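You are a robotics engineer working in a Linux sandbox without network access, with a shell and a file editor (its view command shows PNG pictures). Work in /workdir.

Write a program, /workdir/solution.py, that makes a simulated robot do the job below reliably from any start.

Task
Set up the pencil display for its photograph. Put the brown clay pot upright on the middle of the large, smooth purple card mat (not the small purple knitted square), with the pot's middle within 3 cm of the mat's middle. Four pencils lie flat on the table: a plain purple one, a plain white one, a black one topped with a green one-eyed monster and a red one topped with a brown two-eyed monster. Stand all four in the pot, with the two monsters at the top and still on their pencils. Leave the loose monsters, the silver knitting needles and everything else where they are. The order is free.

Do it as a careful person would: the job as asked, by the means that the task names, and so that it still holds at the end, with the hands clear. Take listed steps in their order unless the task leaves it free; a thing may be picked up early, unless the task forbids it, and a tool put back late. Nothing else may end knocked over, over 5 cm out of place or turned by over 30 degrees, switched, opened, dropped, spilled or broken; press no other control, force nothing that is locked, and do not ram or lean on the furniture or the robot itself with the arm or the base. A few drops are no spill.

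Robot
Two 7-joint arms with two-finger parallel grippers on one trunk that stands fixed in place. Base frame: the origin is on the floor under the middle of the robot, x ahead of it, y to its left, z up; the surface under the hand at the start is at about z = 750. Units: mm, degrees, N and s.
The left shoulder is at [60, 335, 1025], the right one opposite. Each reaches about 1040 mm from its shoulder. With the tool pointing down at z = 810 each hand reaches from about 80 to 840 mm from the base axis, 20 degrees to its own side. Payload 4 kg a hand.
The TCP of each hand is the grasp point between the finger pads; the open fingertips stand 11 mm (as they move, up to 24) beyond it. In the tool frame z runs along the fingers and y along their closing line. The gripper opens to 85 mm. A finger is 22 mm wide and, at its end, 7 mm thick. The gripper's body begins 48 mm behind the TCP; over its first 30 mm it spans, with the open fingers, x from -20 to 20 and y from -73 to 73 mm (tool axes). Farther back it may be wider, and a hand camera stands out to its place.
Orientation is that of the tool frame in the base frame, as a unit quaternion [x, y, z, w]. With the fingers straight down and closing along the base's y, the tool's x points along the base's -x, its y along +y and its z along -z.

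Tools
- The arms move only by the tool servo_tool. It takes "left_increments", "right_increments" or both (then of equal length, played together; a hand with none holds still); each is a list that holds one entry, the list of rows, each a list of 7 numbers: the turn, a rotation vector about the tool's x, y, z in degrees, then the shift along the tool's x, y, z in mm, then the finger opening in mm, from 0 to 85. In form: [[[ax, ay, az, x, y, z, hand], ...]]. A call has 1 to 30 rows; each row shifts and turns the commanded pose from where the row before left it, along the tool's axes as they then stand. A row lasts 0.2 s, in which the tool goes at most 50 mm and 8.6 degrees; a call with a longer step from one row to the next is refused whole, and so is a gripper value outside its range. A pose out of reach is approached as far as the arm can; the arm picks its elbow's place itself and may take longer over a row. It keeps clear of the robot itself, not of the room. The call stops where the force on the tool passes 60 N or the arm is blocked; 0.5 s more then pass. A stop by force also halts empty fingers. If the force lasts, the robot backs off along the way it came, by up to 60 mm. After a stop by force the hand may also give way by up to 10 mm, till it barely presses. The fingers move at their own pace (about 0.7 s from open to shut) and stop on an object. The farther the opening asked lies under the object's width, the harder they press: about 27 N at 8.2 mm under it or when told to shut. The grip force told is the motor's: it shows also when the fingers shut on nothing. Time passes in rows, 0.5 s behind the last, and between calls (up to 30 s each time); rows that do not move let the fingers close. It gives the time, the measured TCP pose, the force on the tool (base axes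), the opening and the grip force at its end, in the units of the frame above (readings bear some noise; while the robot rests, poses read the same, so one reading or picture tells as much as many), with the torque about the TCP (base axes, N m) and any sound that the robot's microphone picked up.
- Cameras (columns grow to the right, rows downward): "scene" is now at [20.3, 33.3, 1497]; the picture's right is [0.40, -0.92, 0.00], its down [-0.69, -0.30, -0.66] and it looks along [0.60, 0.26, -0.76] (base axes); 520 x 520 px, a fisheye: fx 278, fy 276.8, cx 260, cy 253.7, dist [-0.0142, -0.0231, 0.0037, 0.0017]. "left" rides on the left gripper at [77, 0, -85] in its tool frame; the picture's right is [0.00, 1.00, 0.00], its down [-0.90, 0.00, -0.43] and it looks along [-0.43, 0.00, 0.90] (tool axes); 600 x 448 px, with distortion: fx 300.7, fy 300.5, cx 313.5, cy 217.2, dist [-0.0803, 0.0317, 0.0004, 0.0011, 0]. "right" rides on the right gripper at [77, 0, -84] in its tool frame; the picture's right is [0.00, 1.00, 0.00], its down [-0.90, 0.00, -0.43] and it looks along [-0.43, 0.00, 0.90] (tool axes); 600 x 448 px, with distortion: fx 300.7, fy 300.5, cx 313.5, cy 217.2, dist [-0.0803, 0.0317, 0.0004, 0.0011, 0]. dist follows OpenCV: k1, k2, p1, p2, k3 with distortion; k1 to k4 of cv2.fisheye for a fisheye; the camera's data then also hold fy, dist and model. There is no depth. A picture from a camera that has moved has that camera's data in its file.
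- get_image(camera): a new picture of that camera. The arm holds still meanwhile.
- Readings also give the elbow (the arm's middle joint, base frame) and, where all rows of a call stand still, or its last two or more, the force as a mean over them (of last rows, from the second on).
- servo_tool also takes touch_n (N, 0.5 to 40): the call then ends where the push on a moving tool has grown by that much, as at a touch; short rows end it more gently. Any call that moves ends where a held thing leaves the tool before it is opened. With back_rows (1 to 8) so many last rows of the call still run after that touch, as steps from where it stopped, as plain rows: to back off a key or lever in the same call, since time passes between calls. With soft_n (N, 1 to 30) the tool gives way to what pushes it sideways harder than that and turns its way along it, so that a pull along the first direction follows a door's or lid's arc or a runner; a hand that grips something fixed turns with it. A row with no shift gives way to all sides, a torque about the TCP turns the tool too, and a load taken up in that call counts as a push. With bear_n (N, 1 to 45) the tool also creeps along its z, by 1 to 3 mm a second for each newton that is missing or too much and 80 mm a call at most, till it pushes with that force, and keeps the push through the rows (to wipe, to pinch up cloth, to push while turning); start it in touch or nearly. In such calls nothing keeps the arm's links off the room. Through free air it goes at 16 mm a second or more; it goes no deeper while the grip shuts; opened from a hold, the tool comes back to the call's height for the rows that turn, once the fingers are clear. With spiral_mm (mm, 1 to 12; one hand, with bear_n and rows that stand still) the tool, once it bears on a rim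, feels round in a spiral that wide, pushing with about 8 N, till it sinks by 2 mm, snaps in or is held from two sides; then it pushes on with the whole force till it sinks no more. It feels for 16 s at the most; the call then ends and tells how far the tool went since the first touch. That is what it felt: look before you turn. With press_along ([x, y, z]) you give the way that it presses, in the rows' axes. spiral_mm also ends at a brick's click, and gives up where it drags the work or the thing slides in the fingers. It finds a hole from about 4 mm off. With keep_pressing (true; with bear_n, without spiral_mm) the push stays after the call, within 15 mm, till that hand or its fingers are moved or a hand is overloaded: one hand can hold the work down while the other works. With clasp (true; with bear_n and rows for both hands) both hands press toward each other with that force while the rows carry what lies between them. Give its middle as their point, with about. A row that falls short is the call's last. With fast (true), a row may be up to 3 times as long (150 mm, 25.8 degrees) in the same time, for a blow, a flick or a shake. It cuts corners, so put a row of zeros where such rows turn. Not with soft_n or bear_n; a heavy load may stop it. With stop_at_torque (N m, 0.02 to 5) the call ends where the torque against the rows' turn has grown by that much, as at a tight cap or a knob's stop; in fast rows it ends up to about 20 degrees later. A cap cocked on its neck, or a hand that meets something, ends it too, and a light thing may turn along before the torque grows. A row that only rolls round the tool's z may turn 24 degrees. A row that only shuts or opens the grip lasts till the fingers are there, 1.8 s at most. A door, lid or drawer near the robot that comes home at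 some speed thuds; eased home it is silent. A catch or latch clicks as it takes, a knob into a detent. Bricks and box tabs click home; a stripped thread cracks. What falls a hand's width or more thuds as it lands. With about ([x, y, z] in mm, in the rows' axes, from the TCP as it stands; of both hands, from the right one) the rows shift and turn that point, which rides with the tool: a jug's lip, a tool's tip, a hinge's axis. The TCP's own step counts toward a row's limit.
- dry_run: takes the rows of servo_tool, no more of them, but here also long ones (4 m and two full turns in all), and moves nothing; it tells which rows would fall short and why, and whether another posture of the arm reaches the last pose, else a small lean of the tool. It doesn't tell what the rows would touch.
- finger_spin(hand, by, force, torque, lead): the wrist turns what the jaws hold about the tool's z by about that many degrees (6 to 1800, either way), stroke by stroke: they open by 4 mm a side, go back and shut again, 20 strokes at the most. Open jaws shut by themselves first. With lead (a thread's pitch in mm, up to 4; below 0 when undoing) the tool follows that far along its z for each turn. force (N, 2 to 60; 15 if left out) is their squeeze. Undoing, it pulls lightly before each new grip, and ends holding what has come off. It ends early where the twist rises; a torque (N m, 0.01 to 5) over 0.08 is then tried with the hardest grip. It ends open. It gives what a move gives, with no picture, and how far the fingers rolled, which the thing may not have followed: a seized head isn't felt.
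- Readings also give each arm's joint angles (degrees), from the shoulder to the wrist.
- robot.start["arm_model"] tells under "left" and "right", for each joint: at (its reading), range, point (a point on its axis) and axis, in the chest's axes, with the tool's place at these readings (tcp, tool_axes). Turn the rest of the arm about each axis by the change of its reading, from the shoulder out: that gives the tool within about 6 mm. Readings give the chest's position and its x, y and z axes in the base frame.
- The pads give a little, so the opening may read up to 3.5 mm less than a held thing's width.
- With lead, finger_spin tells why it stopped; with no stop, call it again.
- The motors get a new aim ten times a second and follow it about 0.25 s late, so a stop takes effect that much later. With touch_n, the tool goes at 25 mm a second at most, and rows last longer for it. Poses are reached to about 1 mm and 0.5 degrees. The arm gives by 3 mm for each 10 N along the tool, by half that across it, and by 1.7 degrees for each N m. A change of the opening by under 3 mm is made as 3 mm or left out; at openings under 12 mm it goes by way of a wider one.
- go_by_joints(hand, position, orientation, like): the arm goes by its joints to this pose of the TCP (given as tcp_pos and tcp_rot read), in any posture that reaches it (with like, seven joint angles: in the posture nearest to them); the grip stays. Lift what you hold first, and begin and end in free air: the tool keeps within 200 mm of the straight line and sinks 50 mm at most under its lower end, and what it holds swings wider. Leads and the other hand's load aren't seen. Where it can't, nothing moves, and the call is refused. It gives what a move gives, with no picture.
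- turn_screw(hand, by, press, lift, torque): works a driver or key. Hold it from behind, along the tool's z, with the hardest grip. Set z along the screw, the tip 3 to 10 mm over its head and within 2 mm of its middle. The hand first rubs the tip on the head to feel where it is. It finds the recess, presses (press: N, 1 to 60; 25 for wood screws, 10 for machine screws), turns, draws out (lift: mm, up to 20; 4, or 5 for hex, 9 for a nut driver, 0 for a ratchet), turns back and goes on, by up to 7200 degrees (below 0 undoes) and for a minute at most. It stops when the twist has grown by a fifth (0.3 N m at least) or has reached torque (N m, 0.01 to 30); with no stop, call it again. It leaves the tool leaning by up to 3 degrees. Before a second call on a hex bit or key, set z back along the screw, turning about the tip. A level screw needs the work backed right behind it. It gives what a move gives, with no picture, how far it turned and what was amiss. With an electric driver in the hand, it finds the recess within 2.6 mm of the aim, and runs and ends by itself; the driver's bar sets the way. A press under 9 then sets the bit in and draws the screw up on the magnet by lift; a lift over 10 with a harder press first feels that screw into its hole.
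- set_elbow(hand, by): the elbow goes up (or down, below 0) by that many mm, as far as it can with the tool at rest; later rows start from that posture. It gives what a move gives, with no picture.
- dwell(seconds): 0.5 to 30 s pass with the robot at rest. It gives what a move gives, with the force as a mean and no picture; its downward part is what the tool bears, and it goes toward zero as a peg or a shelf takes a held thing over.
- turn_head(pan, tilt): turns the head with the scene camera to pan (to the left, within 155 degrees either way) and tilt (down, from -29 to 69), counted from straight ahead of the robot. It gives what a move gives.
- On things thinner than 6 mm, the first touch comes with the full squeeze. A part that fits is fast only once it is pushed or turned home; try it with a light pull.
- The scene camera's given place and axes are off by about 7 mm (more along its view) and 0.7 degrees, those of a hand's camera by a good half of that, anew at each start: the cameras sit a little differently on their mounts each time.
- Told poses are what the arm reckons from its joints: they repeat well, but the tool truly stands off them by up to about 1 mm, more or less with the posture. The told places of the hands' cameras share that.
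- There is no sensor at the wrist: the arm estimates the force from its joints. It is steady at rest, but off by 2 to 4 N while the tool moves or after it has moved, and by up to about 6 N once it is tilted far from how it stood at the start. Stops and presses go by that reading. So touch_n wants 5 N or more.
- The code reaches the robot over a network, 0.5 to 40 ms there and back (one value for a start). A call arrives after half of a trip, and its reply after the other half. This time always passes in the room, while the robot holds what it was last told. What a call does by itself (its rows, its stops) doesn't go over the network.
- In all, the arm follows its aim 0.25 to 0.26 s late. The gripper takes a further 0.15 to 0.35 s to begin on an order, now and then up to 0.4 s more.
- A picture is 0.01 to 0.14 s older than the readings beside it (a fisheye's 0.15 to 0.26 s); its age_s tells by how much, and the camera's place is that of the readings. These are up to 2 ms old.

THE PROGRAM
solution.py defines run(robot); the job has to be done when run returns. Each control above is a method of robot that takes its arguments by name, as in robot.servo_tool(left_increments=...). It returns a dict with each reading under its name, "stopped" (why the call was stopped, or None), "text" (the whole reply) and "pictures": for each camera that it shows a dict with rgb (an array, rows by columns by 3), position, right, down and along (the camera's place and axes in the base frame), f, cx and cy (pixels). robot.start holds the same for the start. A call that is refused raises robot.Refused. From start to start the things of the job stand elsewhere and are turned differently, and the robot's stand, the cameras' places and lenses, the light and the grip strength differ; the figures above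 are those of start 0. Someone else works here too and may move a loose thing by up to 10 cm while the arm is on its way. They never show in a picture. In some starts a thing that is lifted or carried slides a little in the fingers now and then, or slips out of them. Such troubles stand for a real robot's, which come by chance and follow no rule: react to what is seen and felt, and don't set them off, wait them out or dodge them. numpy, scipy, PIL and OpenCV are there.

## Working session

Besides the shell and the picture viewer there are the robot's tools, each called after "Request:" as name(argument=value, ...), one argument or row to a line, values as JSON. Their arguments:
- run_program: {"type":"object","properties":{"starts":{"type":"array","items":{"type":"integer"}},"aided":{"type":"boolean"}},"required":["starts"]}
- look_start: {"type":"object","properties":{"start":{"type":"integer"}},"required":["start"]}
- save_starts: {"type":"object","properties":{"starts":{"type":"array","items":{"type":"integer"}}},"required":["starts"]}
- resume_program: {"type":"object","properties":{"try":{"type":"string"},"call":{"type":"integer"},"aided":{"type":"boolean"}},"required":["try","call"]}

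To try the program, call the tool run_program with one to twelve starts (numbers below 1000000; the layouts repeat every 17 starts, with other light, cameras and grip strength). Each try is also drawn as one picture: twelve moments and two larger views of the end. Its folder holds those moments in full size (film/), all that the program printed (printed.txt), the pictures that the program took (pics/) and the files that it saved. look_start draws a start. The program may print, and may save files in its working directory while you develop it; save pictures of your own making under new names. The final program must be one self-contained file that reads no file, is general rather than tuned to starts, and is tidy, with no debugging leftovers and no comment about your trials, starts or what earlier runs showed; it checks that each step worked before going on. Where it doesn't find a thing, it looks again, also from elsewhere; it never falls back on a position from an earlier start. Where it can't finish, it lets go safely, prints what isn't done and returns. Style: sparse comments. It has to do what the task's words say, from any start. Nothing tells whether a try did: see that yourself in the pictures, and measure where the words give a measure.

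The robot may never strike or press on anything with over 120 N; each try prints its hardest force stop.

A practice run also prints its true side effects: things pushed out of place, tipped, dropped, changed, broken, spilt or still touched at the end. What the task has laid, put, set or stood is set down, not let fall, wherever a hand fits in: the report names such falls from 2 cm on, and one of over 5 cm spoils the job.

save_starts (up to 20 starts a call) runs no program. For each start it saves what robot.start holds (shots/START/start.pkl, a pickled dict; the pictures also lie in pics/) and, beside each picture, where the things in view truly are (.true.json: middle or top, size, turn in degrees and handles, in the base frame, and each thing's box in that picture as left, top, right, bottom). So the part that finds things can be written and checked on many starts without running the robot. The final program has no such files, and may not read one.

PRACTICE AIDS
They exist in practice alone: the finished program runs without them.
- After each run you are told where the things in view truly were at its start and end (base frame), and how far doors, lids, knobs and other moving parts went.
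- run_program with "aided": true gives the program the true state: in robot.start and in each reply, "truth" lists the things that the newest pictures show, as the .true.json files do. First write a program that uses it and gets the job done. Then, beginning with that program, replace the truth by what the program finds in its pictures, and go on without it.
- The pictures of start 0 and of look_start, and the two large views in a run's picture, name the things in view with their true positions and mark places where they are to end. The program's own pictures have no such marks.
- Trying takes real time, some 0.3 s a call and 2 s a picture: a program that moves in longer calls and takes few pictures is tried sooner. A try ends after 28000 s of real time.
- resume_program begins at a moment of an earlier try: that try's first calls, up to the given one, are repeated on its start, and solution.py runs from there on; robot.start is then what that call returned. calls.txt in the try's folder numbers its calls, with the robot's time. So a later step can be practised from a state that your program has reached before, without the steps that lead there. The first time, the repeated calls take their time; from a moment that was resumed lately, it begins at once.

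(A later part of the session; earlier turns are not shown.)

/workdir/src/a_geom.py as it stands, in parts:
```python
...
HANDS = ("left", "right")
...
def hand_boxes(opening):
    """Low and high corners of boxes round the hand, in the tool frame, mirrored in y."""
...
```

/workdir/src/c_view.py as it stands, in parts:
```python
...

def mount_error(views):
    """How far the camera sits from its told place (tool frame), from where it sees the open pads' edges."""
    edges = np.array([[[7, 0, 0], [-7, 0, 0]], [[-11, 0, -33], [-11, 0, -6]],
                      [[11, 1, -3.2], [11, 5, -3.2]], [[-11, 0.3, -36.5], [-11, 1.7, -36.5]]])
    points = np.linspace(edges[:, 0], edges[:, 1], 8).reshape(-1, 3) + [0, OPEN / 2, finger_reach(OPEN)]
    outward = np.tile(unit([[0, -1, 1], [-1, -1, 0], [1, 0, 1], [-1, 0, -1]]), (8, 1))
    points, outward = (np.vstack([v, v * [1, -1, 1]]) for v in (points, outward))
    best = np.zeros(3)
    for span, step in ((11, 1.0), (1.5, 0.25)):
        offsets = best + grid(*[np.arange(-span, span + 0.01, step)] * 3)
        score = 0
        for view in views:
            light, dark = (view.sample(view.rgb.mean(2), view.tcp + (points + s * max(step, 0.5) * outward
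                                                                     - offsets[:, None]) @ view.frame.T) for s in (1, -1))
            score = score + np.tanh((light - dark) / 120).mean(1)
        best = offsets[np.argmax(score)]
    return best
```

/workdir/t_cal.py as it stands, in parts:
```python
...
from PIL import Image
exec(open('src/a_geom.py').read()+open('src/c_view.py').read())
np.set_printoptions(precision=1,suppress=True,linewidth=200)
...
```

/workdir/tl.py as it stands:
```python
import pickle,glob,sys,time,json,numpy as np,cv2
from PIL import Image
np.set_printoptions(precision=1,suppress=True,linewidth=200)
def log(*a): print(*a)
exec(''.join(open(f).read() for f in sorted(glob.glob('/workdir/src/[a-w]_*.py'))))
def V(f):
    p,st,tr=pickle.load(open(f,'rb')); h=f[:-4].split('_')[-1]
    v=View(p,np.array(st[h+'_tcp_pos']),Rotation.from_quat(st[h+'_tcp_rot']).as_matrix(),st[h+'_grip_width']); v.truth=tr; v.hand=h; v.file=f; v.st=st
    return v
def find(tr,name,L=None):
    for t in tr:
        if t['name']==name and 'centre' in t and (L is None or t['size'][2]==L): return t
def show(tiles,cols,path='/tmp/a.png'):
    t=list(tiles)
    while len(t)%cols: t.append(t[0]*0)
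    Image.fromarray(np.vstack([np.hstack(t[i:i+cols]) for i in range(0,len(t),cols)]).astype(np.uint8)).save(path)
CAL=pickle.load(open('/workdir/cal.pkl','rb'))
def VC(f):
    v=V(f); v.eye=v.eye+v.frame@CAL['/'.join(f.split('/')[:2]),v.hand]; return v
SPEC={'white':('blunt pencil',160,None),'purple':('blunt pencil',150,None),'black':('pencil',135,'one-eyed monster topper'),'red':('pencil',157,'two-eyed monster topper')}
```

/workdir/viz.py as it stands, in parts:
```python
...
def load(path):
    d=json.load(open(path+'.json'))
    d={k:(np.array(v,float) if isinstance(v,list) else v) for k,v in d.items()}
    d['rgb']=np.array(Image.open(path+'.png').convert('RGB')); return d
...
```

View /tmp/a.png

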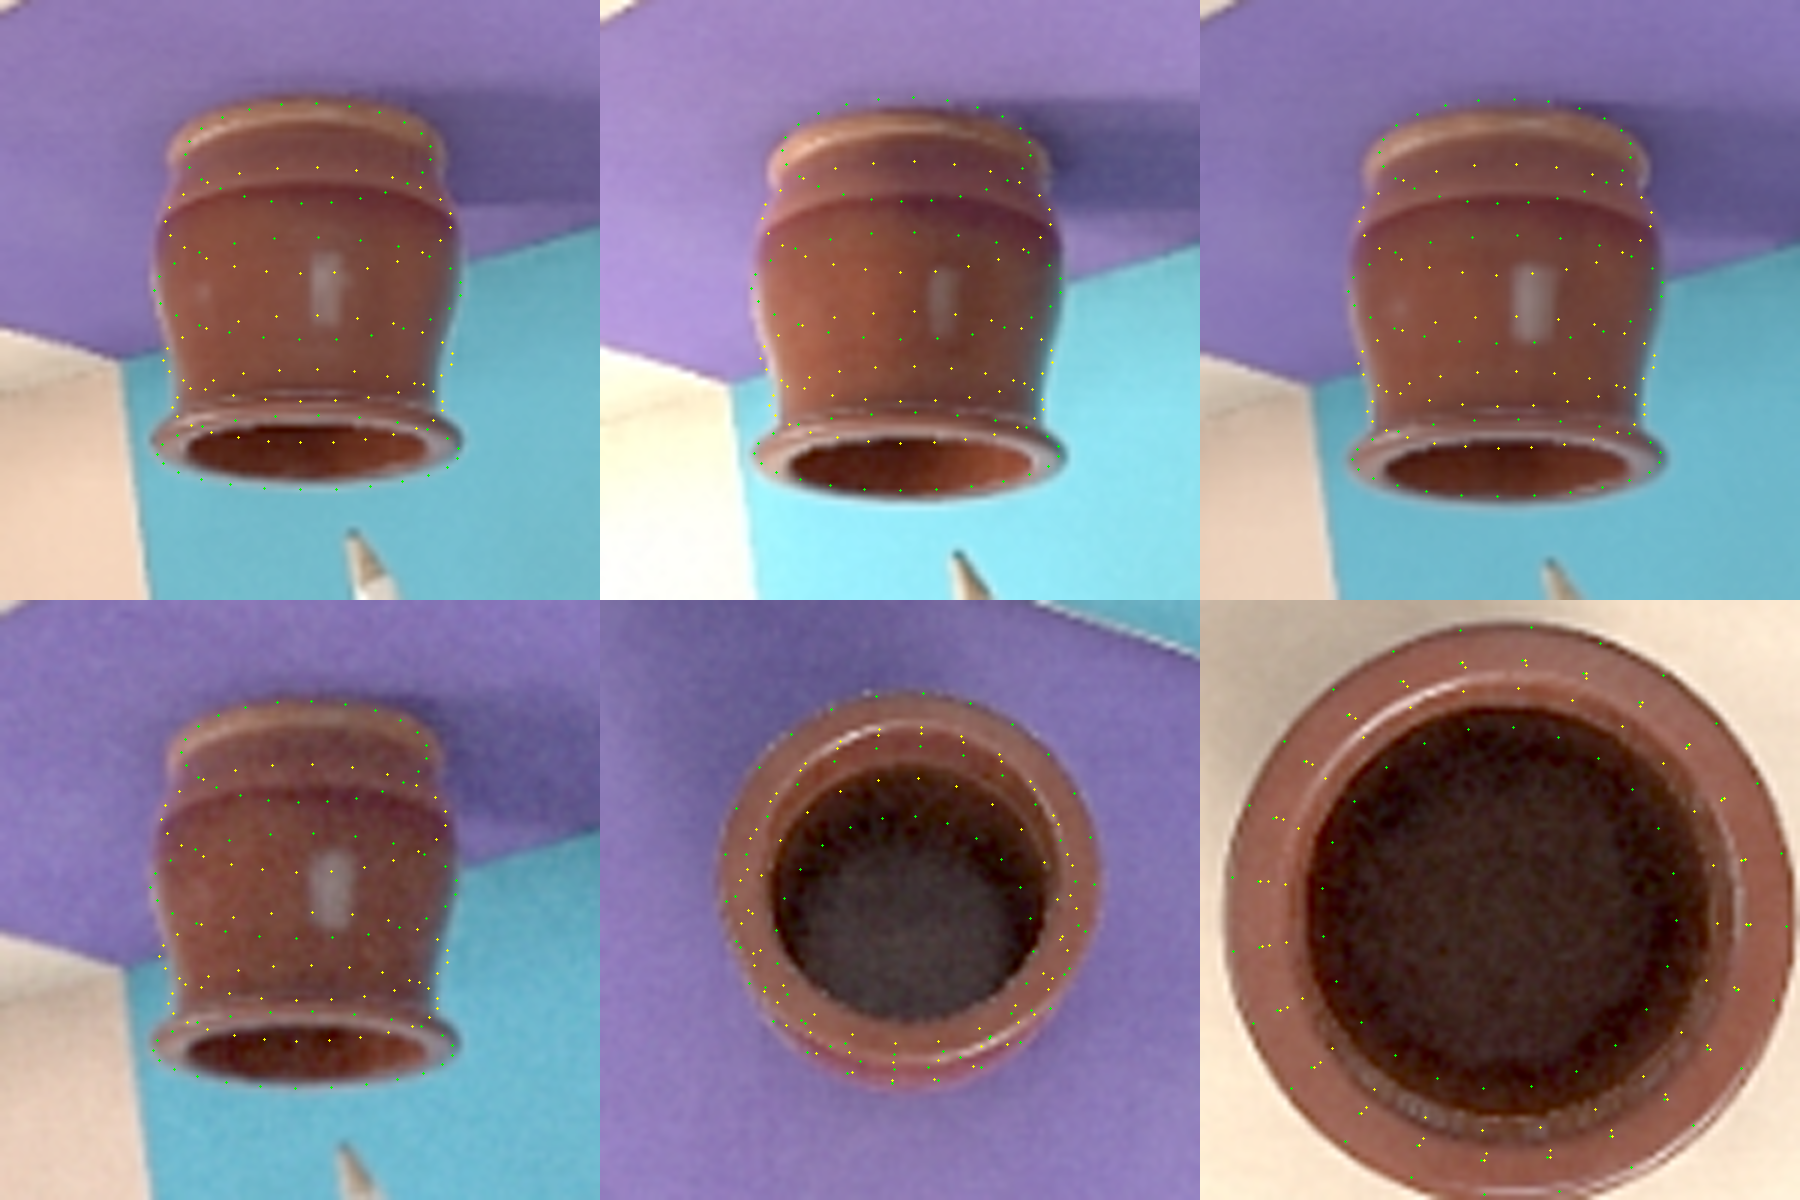

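```bash
cd /workdir && python - <<'E'
s=open('src/c_view.py').read()
cal=s[s.index('def mount_error'):]
open('src/c_view.py','w').write('''

def band(value, *corners):
    return np.interp(value, corners, [0, 1, 1, 0]).astype(np.float32)


def grid(*axes):
    return np.stack(np.meshgrid(*axes, indexing="ij"), -1).reshape(-1, len(axes))


def search(score, best, *stages):
    """Ever finer grid searches round the best point; a stage gives (span, step) for each number."""
    for stage in stages:
        trials = best + grid(*[np.arange(-span, span + 1e-6, step) for span, step in stage])
        scores = np.concatenate([score(trials[i:i + 4000]) for i in range(0, len(trials), 4000)])
        best = trials[np.argmax(scores)]
    return best, scores.max()


def colour_masks(rgb):
    """For each stuff, how much each pixel looks like it, from 0 to 1."""
    logs = np.log(rgb + 6)
    red, blue, light = logs[..., 0] - logs[..., 1], logs[..., 2] - logs[..., 1], logs.max(-1)
    violet = band(blue, 0.25, 0.45, 9, 10)
    masks = {
        "table": band(red, -0.1, -0.04, 0.24, 0.32) * band(blue, -0.38, -0.28, 0, 0.05) * band(light, 4.3, 4.7, 9, 10),
        "mat": violet * band(red, -0.05, 0.05, 0.32, 0.42),
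        "clay": band(red, 0.3, 0.45, 0.95, 1.2) * band(blue, -0.7, -0.5, 0, 0.1) * band(light, 0, 1, 5.1, 5.35),
        "dark": band(light, 0, 1, 3.9, 4.3),
        "white": band(blue - red, -0.3, 0.05, 0.2, 0.45) * band(red, -0.4, -0.12, 9, 10) * band(light, 4.4, 4.9, 9, 10),
        "purple": violet * (band(red, -0.3, 0, 9, 10) + 0.7 * band(red, 0.2, 0.38, 9, 10)) / 1.2,
        "red": band(red, 0.3, 0.8, 9, 10) * band(blue, -0.35, -0.2, 0.2, 0.35) * band(light, 3.7, 4.2, 9, 10),
        "black": band(light, 0, 1, 4.1, 4.8) * band(red, -0.9, -0.6, 0.2, 0.4) * band(blue, -0.4, -0.25, 0.25, 0.4),
        "green": band(red, -0.35, -0.22, 0.02, 0.1) * band(blue, -2, -1.5, -0.38, -0.25),
        "brown": band(red, 0.08, 0.18, 0.5, 0.65) * band(blue, -0.1, 0, 0.28, 0.4) * band(light, 0, 1, 4.5, 4.9)}
    masks["shade"] = light
    return masks


class View:
    """A hand camera's picture, with the pose and opening of the hand that took it."""

    def __init__(self, picture, tcp, frame, opening):
        self.picture, self.tcp, self.frame, self.opening = picture, tcp, frame, opening
        self.eye = np.array(picture["position"], float)
        self.axes = np.array([picture["right"], picture["down"], picture["along"]], float)
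        self.masks = colour_masks(cv2.GaussianBlur(picture["rgb"].astype(np.float32), (0, 0), 0.7))
        self.masks["seen"] = np.ones(picture["rgb"].shape[:2], np.float32)

    def project(self, points):
        x, y, z = np.moveaxis((points - self.eye) @ self.axes.T, -1, 0)
        x, y = x / np.maximum(z, 1), y / np.maximum(z, 1)
        r2 = np.minimum(x * x + y * y, 3)
        k1, k2, p1, p2, k3 = self.picture["dist"]
        gain = 1 + r2 * (k1 + r2 * (k2 + r2 * k3))
        u = x * gain + 2 * p1 * x * y + p2 * (r2 + 2 * x * x)
        v = y * gain + 2 * p2 * x * y + p1 * (r2 + 2 * y * y)
        pixels = np.stack([self.picture["f"] * u + self.picture["cx"], self.picture["fy"] * v + self.picture["cy"]], -1)
        return np.clip(pixels, -9999, 9999).astype(np.float32)

    def sample(self, name, points):
        """A mask's values where the points appear; zero outside the picture."""
        pixels = self.project(points).reshape(-1, 2)
        padded = np.pad(pixels, ((0, -len(pixels) % 1024), (0, 0))).reshape(-1, 1024, 2)
        values = cv2.remap(self.masks[name], padded, None, cv2.INTER_LINEAR)
        return values.ravel()[:len(pixels)].reshape(points.shape[:-1])

    def hide(self, tcp, frame, boxes):
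        """Marks what a hand's boxes cover as not seen."""
        for box, mirror in itertools.product(boxes, (1, -1)):
            corners = tcp + grid(*box.T) * [1, mirror, 1] @ frame.T
            if ((corners - self.eye) @ self.axes[2] > 5).all():
                cv2.fillConvexPoly(self.masks["seen"], cv2.convexHull(self.project(corners).round().astype(np.int32)), 0)


'''+cal.replace('''    best = np.zeros(3)
    for span, step in ((11, 1.0), (1.5, 0.25)):
        offsets = best + grid(*[np.arange(-span, span + 0.01, step)] * 3)
        score = 0
        for view in views:
            light, dark = (view.sample(view.rgb.mean(2), view.tcp + (points + s * max(step, 0.5) * outward
                                                                     - offsets[:, None]) @ view.frame.T) for s in (1, -1))
            score = score + np.tanh((light - dark) / 120).mean(1)
        best = offsets[np.argmax(score)]
    return best
''','''
    def contrast(offsets, reach):
        total = 0
        for view in views:
            light, dark = (np.exp(view.sample("shade", view.tcp + (points + side * outward - offsets[:, None])
                                              @ view.frame.T)) for side in (reach, -reach))
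            total = total + np.tanh((light - dark) / 120).mean(1)
        return total

    rough, _ = search(lambda offsets: contrast(offsets, 1.0), np.zeros(3), [(12, 1.0)] * 3)
    return search(lambda offsets: contrast(offsets, 0.5), rough, [(1.5, 0.25)] * 3)[0]
'''))
s=open('tl.py').read()
s=s.replace("v.hand]; return v","v.hand]; v.hide(v.tcp,v.frame,hand_boxes(v.opening)[:4]); return v")
open('tl.py','w').write(s)
E
cat > t1.py <<'E'
from tl import *
T=[]
for f in ['runs/007_start3/02_potpre_right.pkl','runs/007_start3/13_whitepre_right.pkl','runs/007_start3/47_blackover_right.pkl']+glob.glob('runs/007_start8/*whitepre*')[:1]:
    t=time.time(); v=VC(f); print(time.time()-t); m=v.masks
    T+=[v.picture['rgb']*(.5+.5*m['seen'][...,None])+[60,0,0]*(1-m['seen'][...,None]),np.dstack([m['clay'],m['table'],m['mat']])*255,np.dstack([m['red'],m['green'],np.minimum(1,m['purple']/1.4)])*255,np.dstack([np.maximum(m['white'],m['brown']),np.maximum(m['white'],m['black']),m['white']])*255]
show([cv2.resize(np.clip(t,0,255).astype(np.uint8),None,fx=.8,fy=.8,interpolation=cv2.INTER_AREA) for t in T],4)
E
python t1.py
```

```text
0.03607439994812012
0.03323936462402344
0.03269791603088379
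0.033934593200683594
```

View /tmp/a.png

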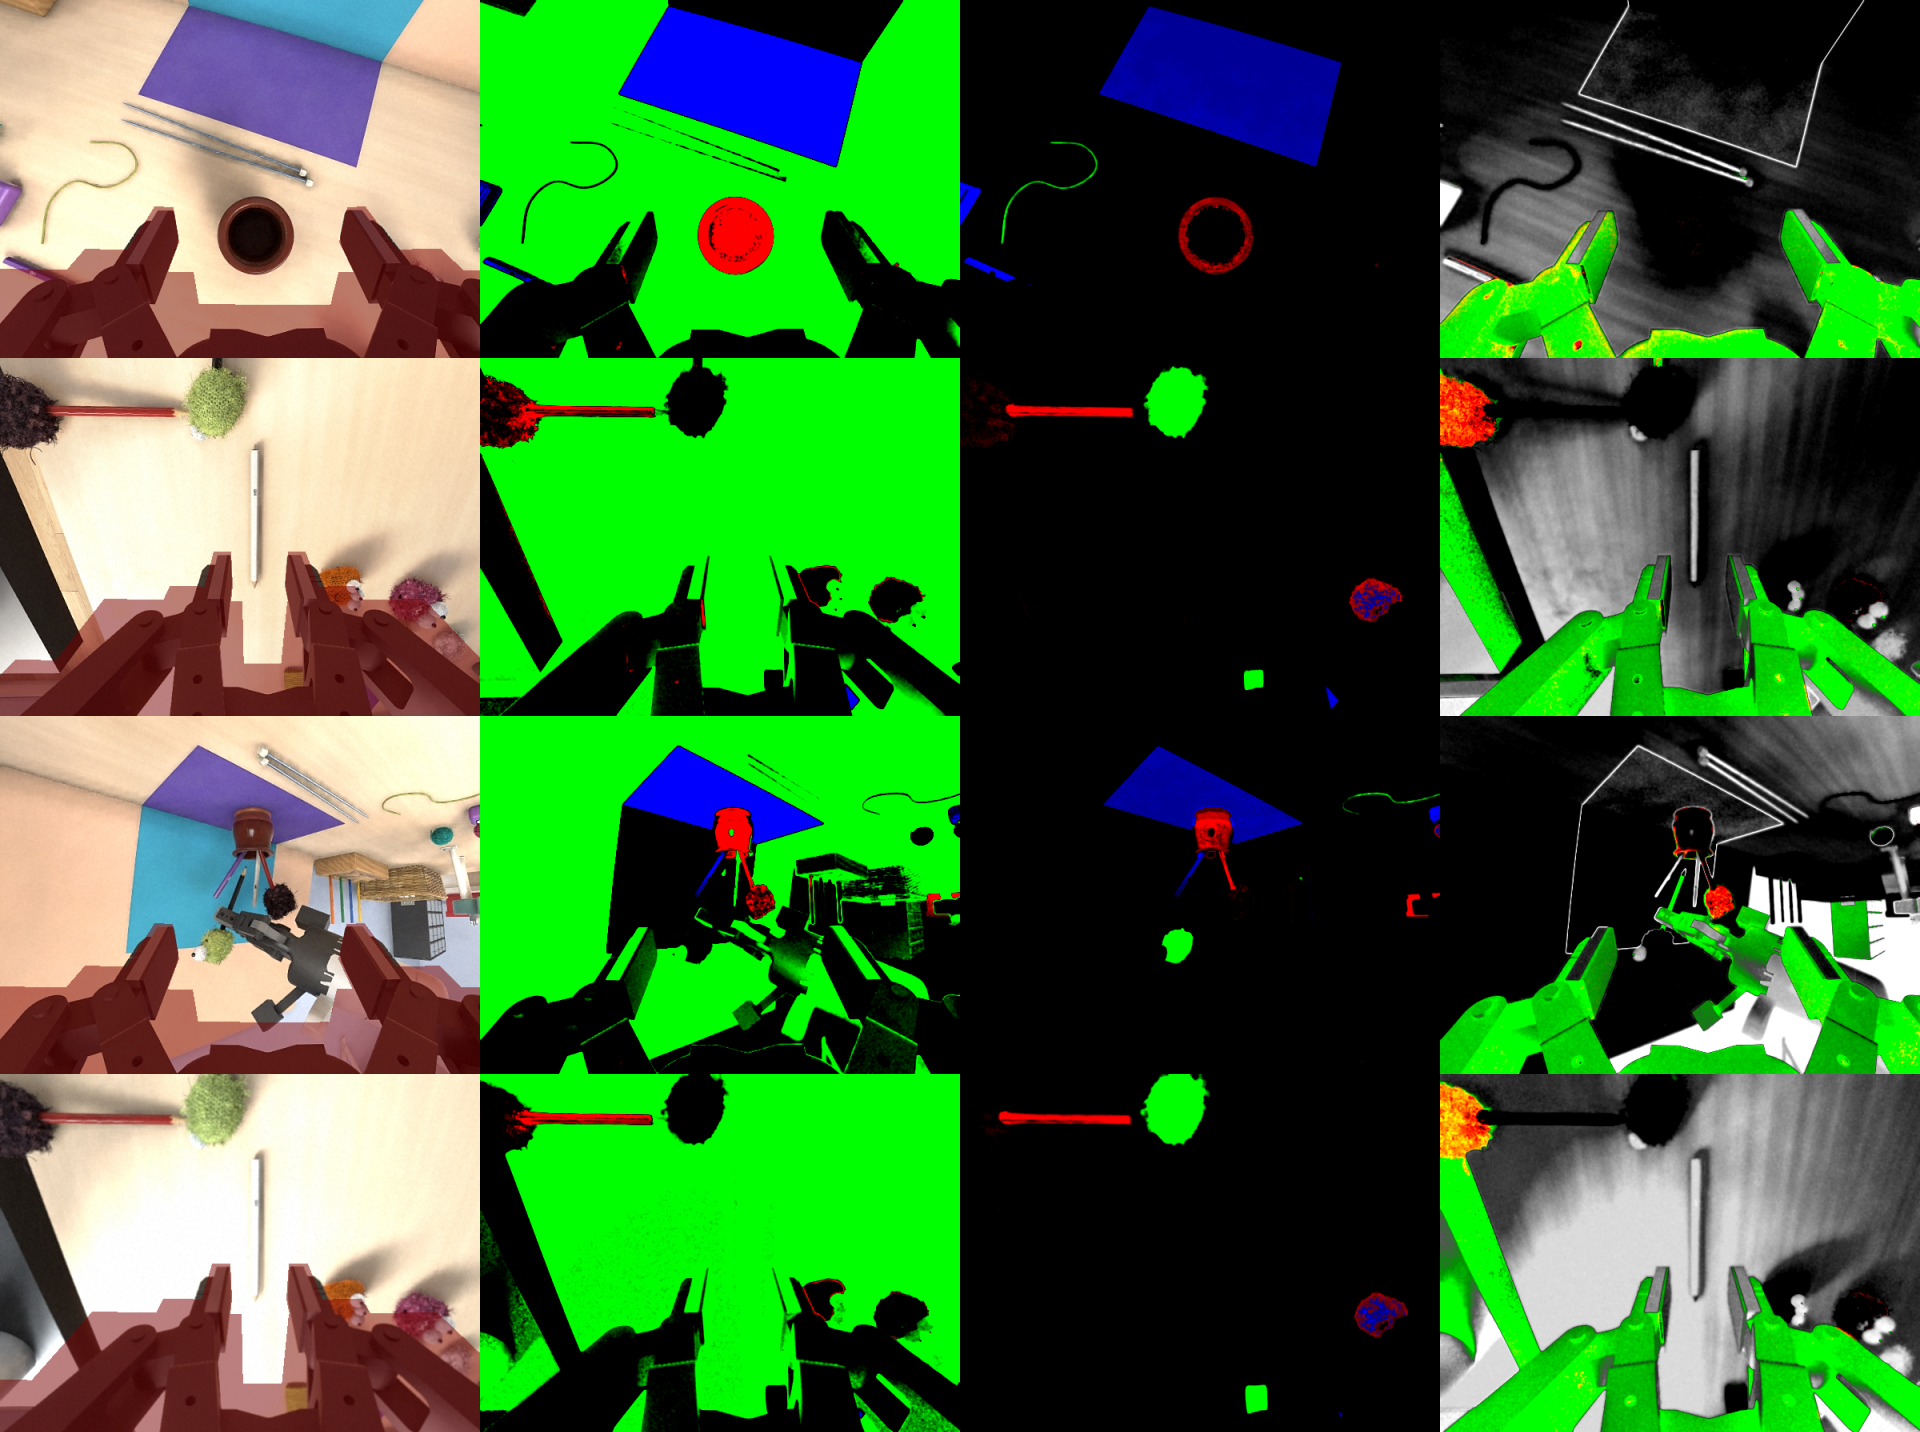

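```bash
cd /workdir && cat > t1.py <<'E'
from tl import *
T=[]
for f in sorted(glob.glob('runs/00[67]_start*/*whitepre*.pkl')):
    v=VC(f); p=find(v.truth,'blunt pencil',160)
    if abs(p['yaw']+90)>1: continue
    c=np.array(p['centre']); G=c+grid(np.arange(-20,20,.4),np.arange(-100,100,.4),[0])
    px=v.project(G).reshape(100,500,2); im=cv2.remap(v.picture['rgb'],px,None,cv2.INTER_CUBIC); T.append(im)
    pr=im[:,150:400].astype(float).mean(1)[20:81:3]; print(f[5:17],pr[:,2].round().astype(int),)
show([cv2.resize(t,None,fx=1.6,fy=1.6) for t in T],2)
E
python t1.py
```

```text
006_start0/0 [208 205 199 193 186 185 204 230 247 248 242 207 158 127 125 144 162 176 184 189 193]
006_start1/0 [152 150 146 141 136 140 168 190 190 184 171 123  99  93  99 106 119 128 136 141 145]
006_start1/1 [165 163 160 155 148 143 153 189 202 193 187 172 124 102  94 100 106 121 132 139 144]
006_start2/0 [180 178 175 170 165 161 162 182 208 219 216 209 163 118 108 114 118 126 138 147 154]
006_start3/0 [219 216 211 204 194 192 227 251 251 248 247 209 131 109 113 122 145 171 183 191 196]
006_start4/0 [178 177 174 171 164 157 151 189 222 218 212 213 161 127  82  93  98 115 135 149 157]
006_start5/0 [196 194 192 188 183 177 171 203 234 240 233 233 179 131 109 106 112 133 155 166 172]
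007_start10/ [204 201 197 192 186 180 183 221 237 235 232 227 163 114 101 104 115 138 153 163 171]
007_start11/ [198 194 190 185 180 184 231 246 241 235 231 149 119  97 103 114 132 148 165 177 185]
007_start12/ [182 181 178 176 172 167 165 185 226 228 214 210 187 108  86  75  81 104 125 135 145]
007_start13/ [237 236 232 228 224 219 220 239 252 254 251 250 227 152 133 138 145 157 175 188 199]
007_start3/1 [201 197 193 187 180 176 210 241 246 236 234 192 118  96  98 104 129 154 167 173 178]
007_start5/1 [212 211 209 205 200 194 188 189 234 247 246 245 236 147 127  94  99 130 164 173 179]
007_start6/1 [227 223 217 211 204 204 228 249 251 247 248 216 154 121 124 128 146 167 184 196 206]
007_start7/1 [249 244 238 231 222 223 241 253 254 251 250 247 177 153 163 172 184 200 210 220 225]
007_start8/1 [252 251 250 246 239 232 238 252 254 253 250 251 230 158 126 124 133 158 190 212 222]
007_start9/1 [188 185 179 172 166 164 205 220 227 220 219 157 121 104 109 126 145 157 165 171 176]
```

View /tmp/a.png

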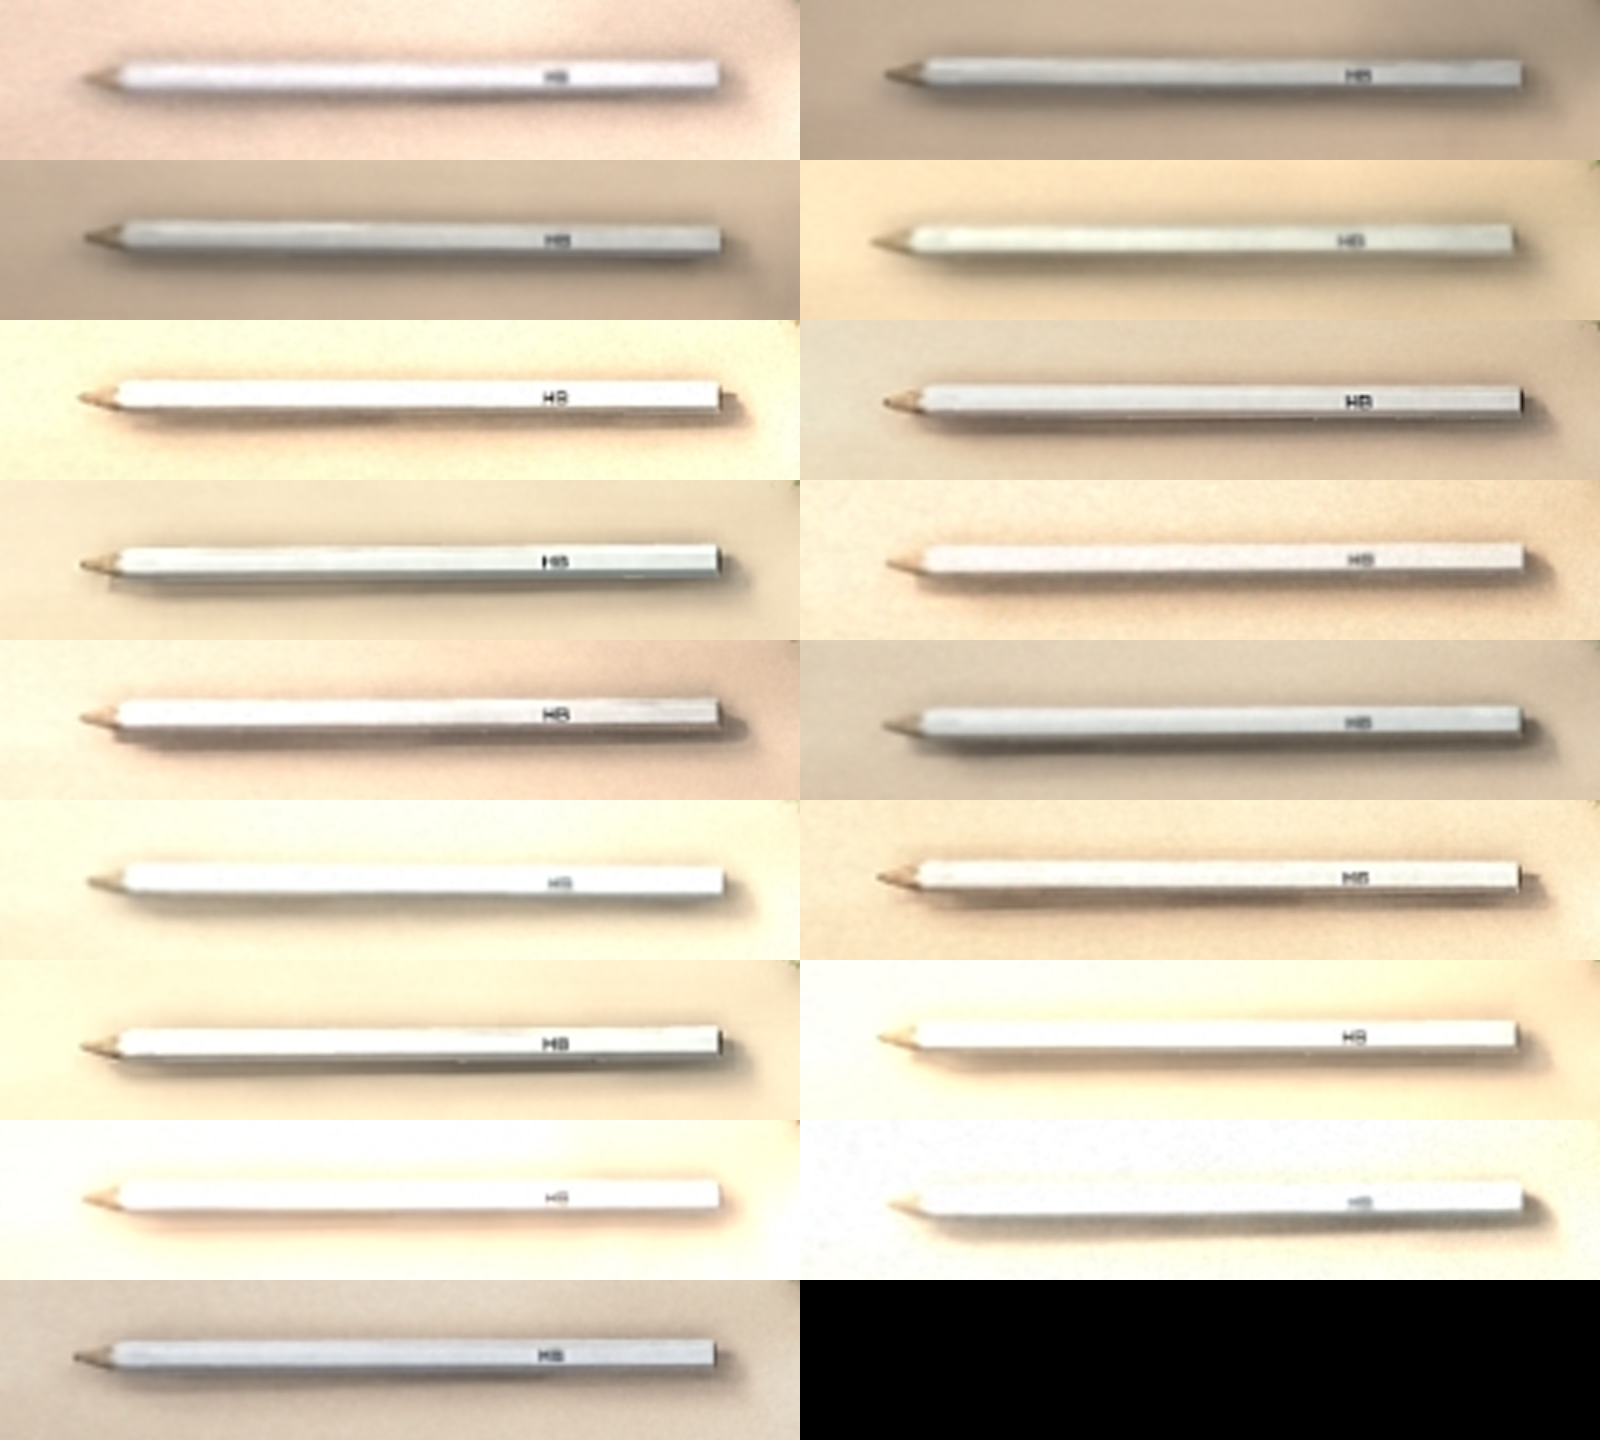

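```bash
cd /workdir && cat > t1.py <<'E'
from tl import *
for run in sorted(glob.glob('runs/007_start*')):
  for h in HANDS:
    o=[];m=[];w=[]
    for f in sorted(glob.glob(run+f'/*_{h}.pkl')):
        v=VC(f); rgb=cv2.blur(v.picture['rgb'].astype(np.float32),(5,5)); l=np.log(rgb+6); ab=np.dstack([l[...,0]-l[...,1],l[...,2]-l[...,1]])
        k=(v.masks['table']>.9)&(rgb.max(2)<235)&(rgb.max(2)>130)&(v.masks['seen']>0)
        if 'pre' in f and k.sum()>500: o.append(np.median(ab[k],0))
        k=(v.masks['mat']>.9)
        if k.sum()>5000: m.append(np.median(ab[k],0))
    s=int(run.split('start')[1]); st=pickle.load(open(f'shots/{s}/start.pkl','rb')); rgb=cv2.blur(st['pictures'][h]['rgb'].astype(np.float32),(5,5)); l=np.log(rgb+6); ab=np.dstack([l[...,0]-l[...,1],l[...,2]-l[...,1]]); k=(colour_masks(rgb)['table']>.9)&(rgb.max(2)<235)&(rgb.max(2)>130)
    print(run[5:],h,'start',np.median(ab[k],0)*100,k.sum(),'table',np.mean(o,0)*100,np.std(o,0)*100,'mat',np.mean(m,0)*100,np.std(m,0)*100,'diff',(np.mean(m,0)-np.median(ab[k],0))*100)
E
python t1.py
```

```text
007_start10 left start [ 18.4 -18.5] 68037 table [ 17.  -18.1] [0.3 0.3] mat [26.6 61.2] [0.2 0.6] diff [ 8.3 79.7]
007_start10 right start [ 13.1 -15.3] 45369 table [ 14.3 -17.7] [0.1 0.5] mat [23.4 61.6] [0.7 0.8] diff [10.2 76.9]
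007_start11 left start [ 17.7 -15.2] 32013 table [ 16.7 -14.5] [1.  1.2] mat [25.4 62.9] [0.7 0.7] diff [ 7.8 78.1]
007_start11 right start [ 13.4 -13.8] 97676 table [ 14.7 -15.1] [1.8 2.5] mat [22.3 64.2] [0.5 0.4] diff [ 8.9 78.1]
007_start12 left start [ 10.6 -13.2] 73977 table [ 10.1 -13.3] [0.4 0.2] mat [18.2 66.9] [0.4 0.4] diff [ 7.5 80.1]
007_start12 right start [ 10.  -13.4] 83138 table [  9.  -13.3] [0.5 0.1] mat [17.8 65.7] [0.2 0.2] diff [ 7.8 79.1]
007_start13 left start [  6.8 -14.8] 111407 table [  4.9 -14.2] [1.8 0.4] mat [17.8 62.8] [6.  4.5] diff [11.  77.6]
007_start13 right start [  8.5 -14.2] 84421 table [  8.9 -14.2] [0.  0.1] mat [16.  64.9] [0.5 0.6] diff [ 7.5 79.2]
007_start3 left start [ 15.7 -17.9] 50921 table [ 14.8 -16.9] [0.8 0.2] mat [23.1 61.7] [0.4 0.9] diff [ 7.3 79.5]
007_start3 right start [ 11.4 -13.9] 33253 table [ 14.1 -16.7] [0.8 1.1] mat [20.6 63.3] [0.5 0.6] diff [ 9.1 77.2]
007_start5 left start [  6.1 -13. ] 131633 table [  6.5 -13.6] [0.2 0.3] mat [17.5 61.9] [3.7 5.6] diff [11.5 74.9]
007_start5 right start [  7.8 -13.9] 130702 table [  8.5 -14.4] [0.5 0.8] mat [17.7 64.1] [0.7 0.9] diff [ 9.8 78. ]
007_start6 left start [ 14.9 -19.2] 68531 table [ 13.  -18.2] [0.6 0.1] mat [23.9 58.4] [0.2 1.3] diff [ 9.  77.6]
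007_start6 right start [ 12.5 -17.3] 68005 table [ 11.9 -16.2] [0.8 1. ] mat [21.9 59.6] [0.8 0.9] diff [ 9.5 77. ]
007_start7 left start [ 12.  -16.1] 134010 table [ 11.1 -16.1] [0.3 0.1] mat [20.2 64.4] [0.4 0.4] diff [ 8.2 80.5]
007_start7 right start [ 12.7 -13.2] 41070 table [ 12.5 -13.2] [2.7 1.5] mat [21.8 63.1] [0.6 0.7] diff [ 9.2 76.3]
007_start8 left start [ 14.5 -16.8] 138190 table [ 14.4 -16.6] [0.3 0.1] mat [23.  63.1] [0.4 0.5] diff [ 8.5 79.9]
007_start8 right start [  9.2 -13.3] 55206 table [  9.9 -13.9] [0.1 0.3] mat [17.1 65.5] [0.5 0.7] diff [ 7.9 78.9]
007_start9 left start [ 11.7 -13.4] 116208 table [ 11.8 -13. ] [0.3 0.4] mat [20.8 64.9] [2.4 4.8] diff [ 9.1 78.3]
007_start9 right start [ 9.2 -9. ] 80091 table [ 8.7 -9.8] [0.9 0.4] mat [17.5 69.9] [0.4 0.7] diff [ 8.3 78.8]
```

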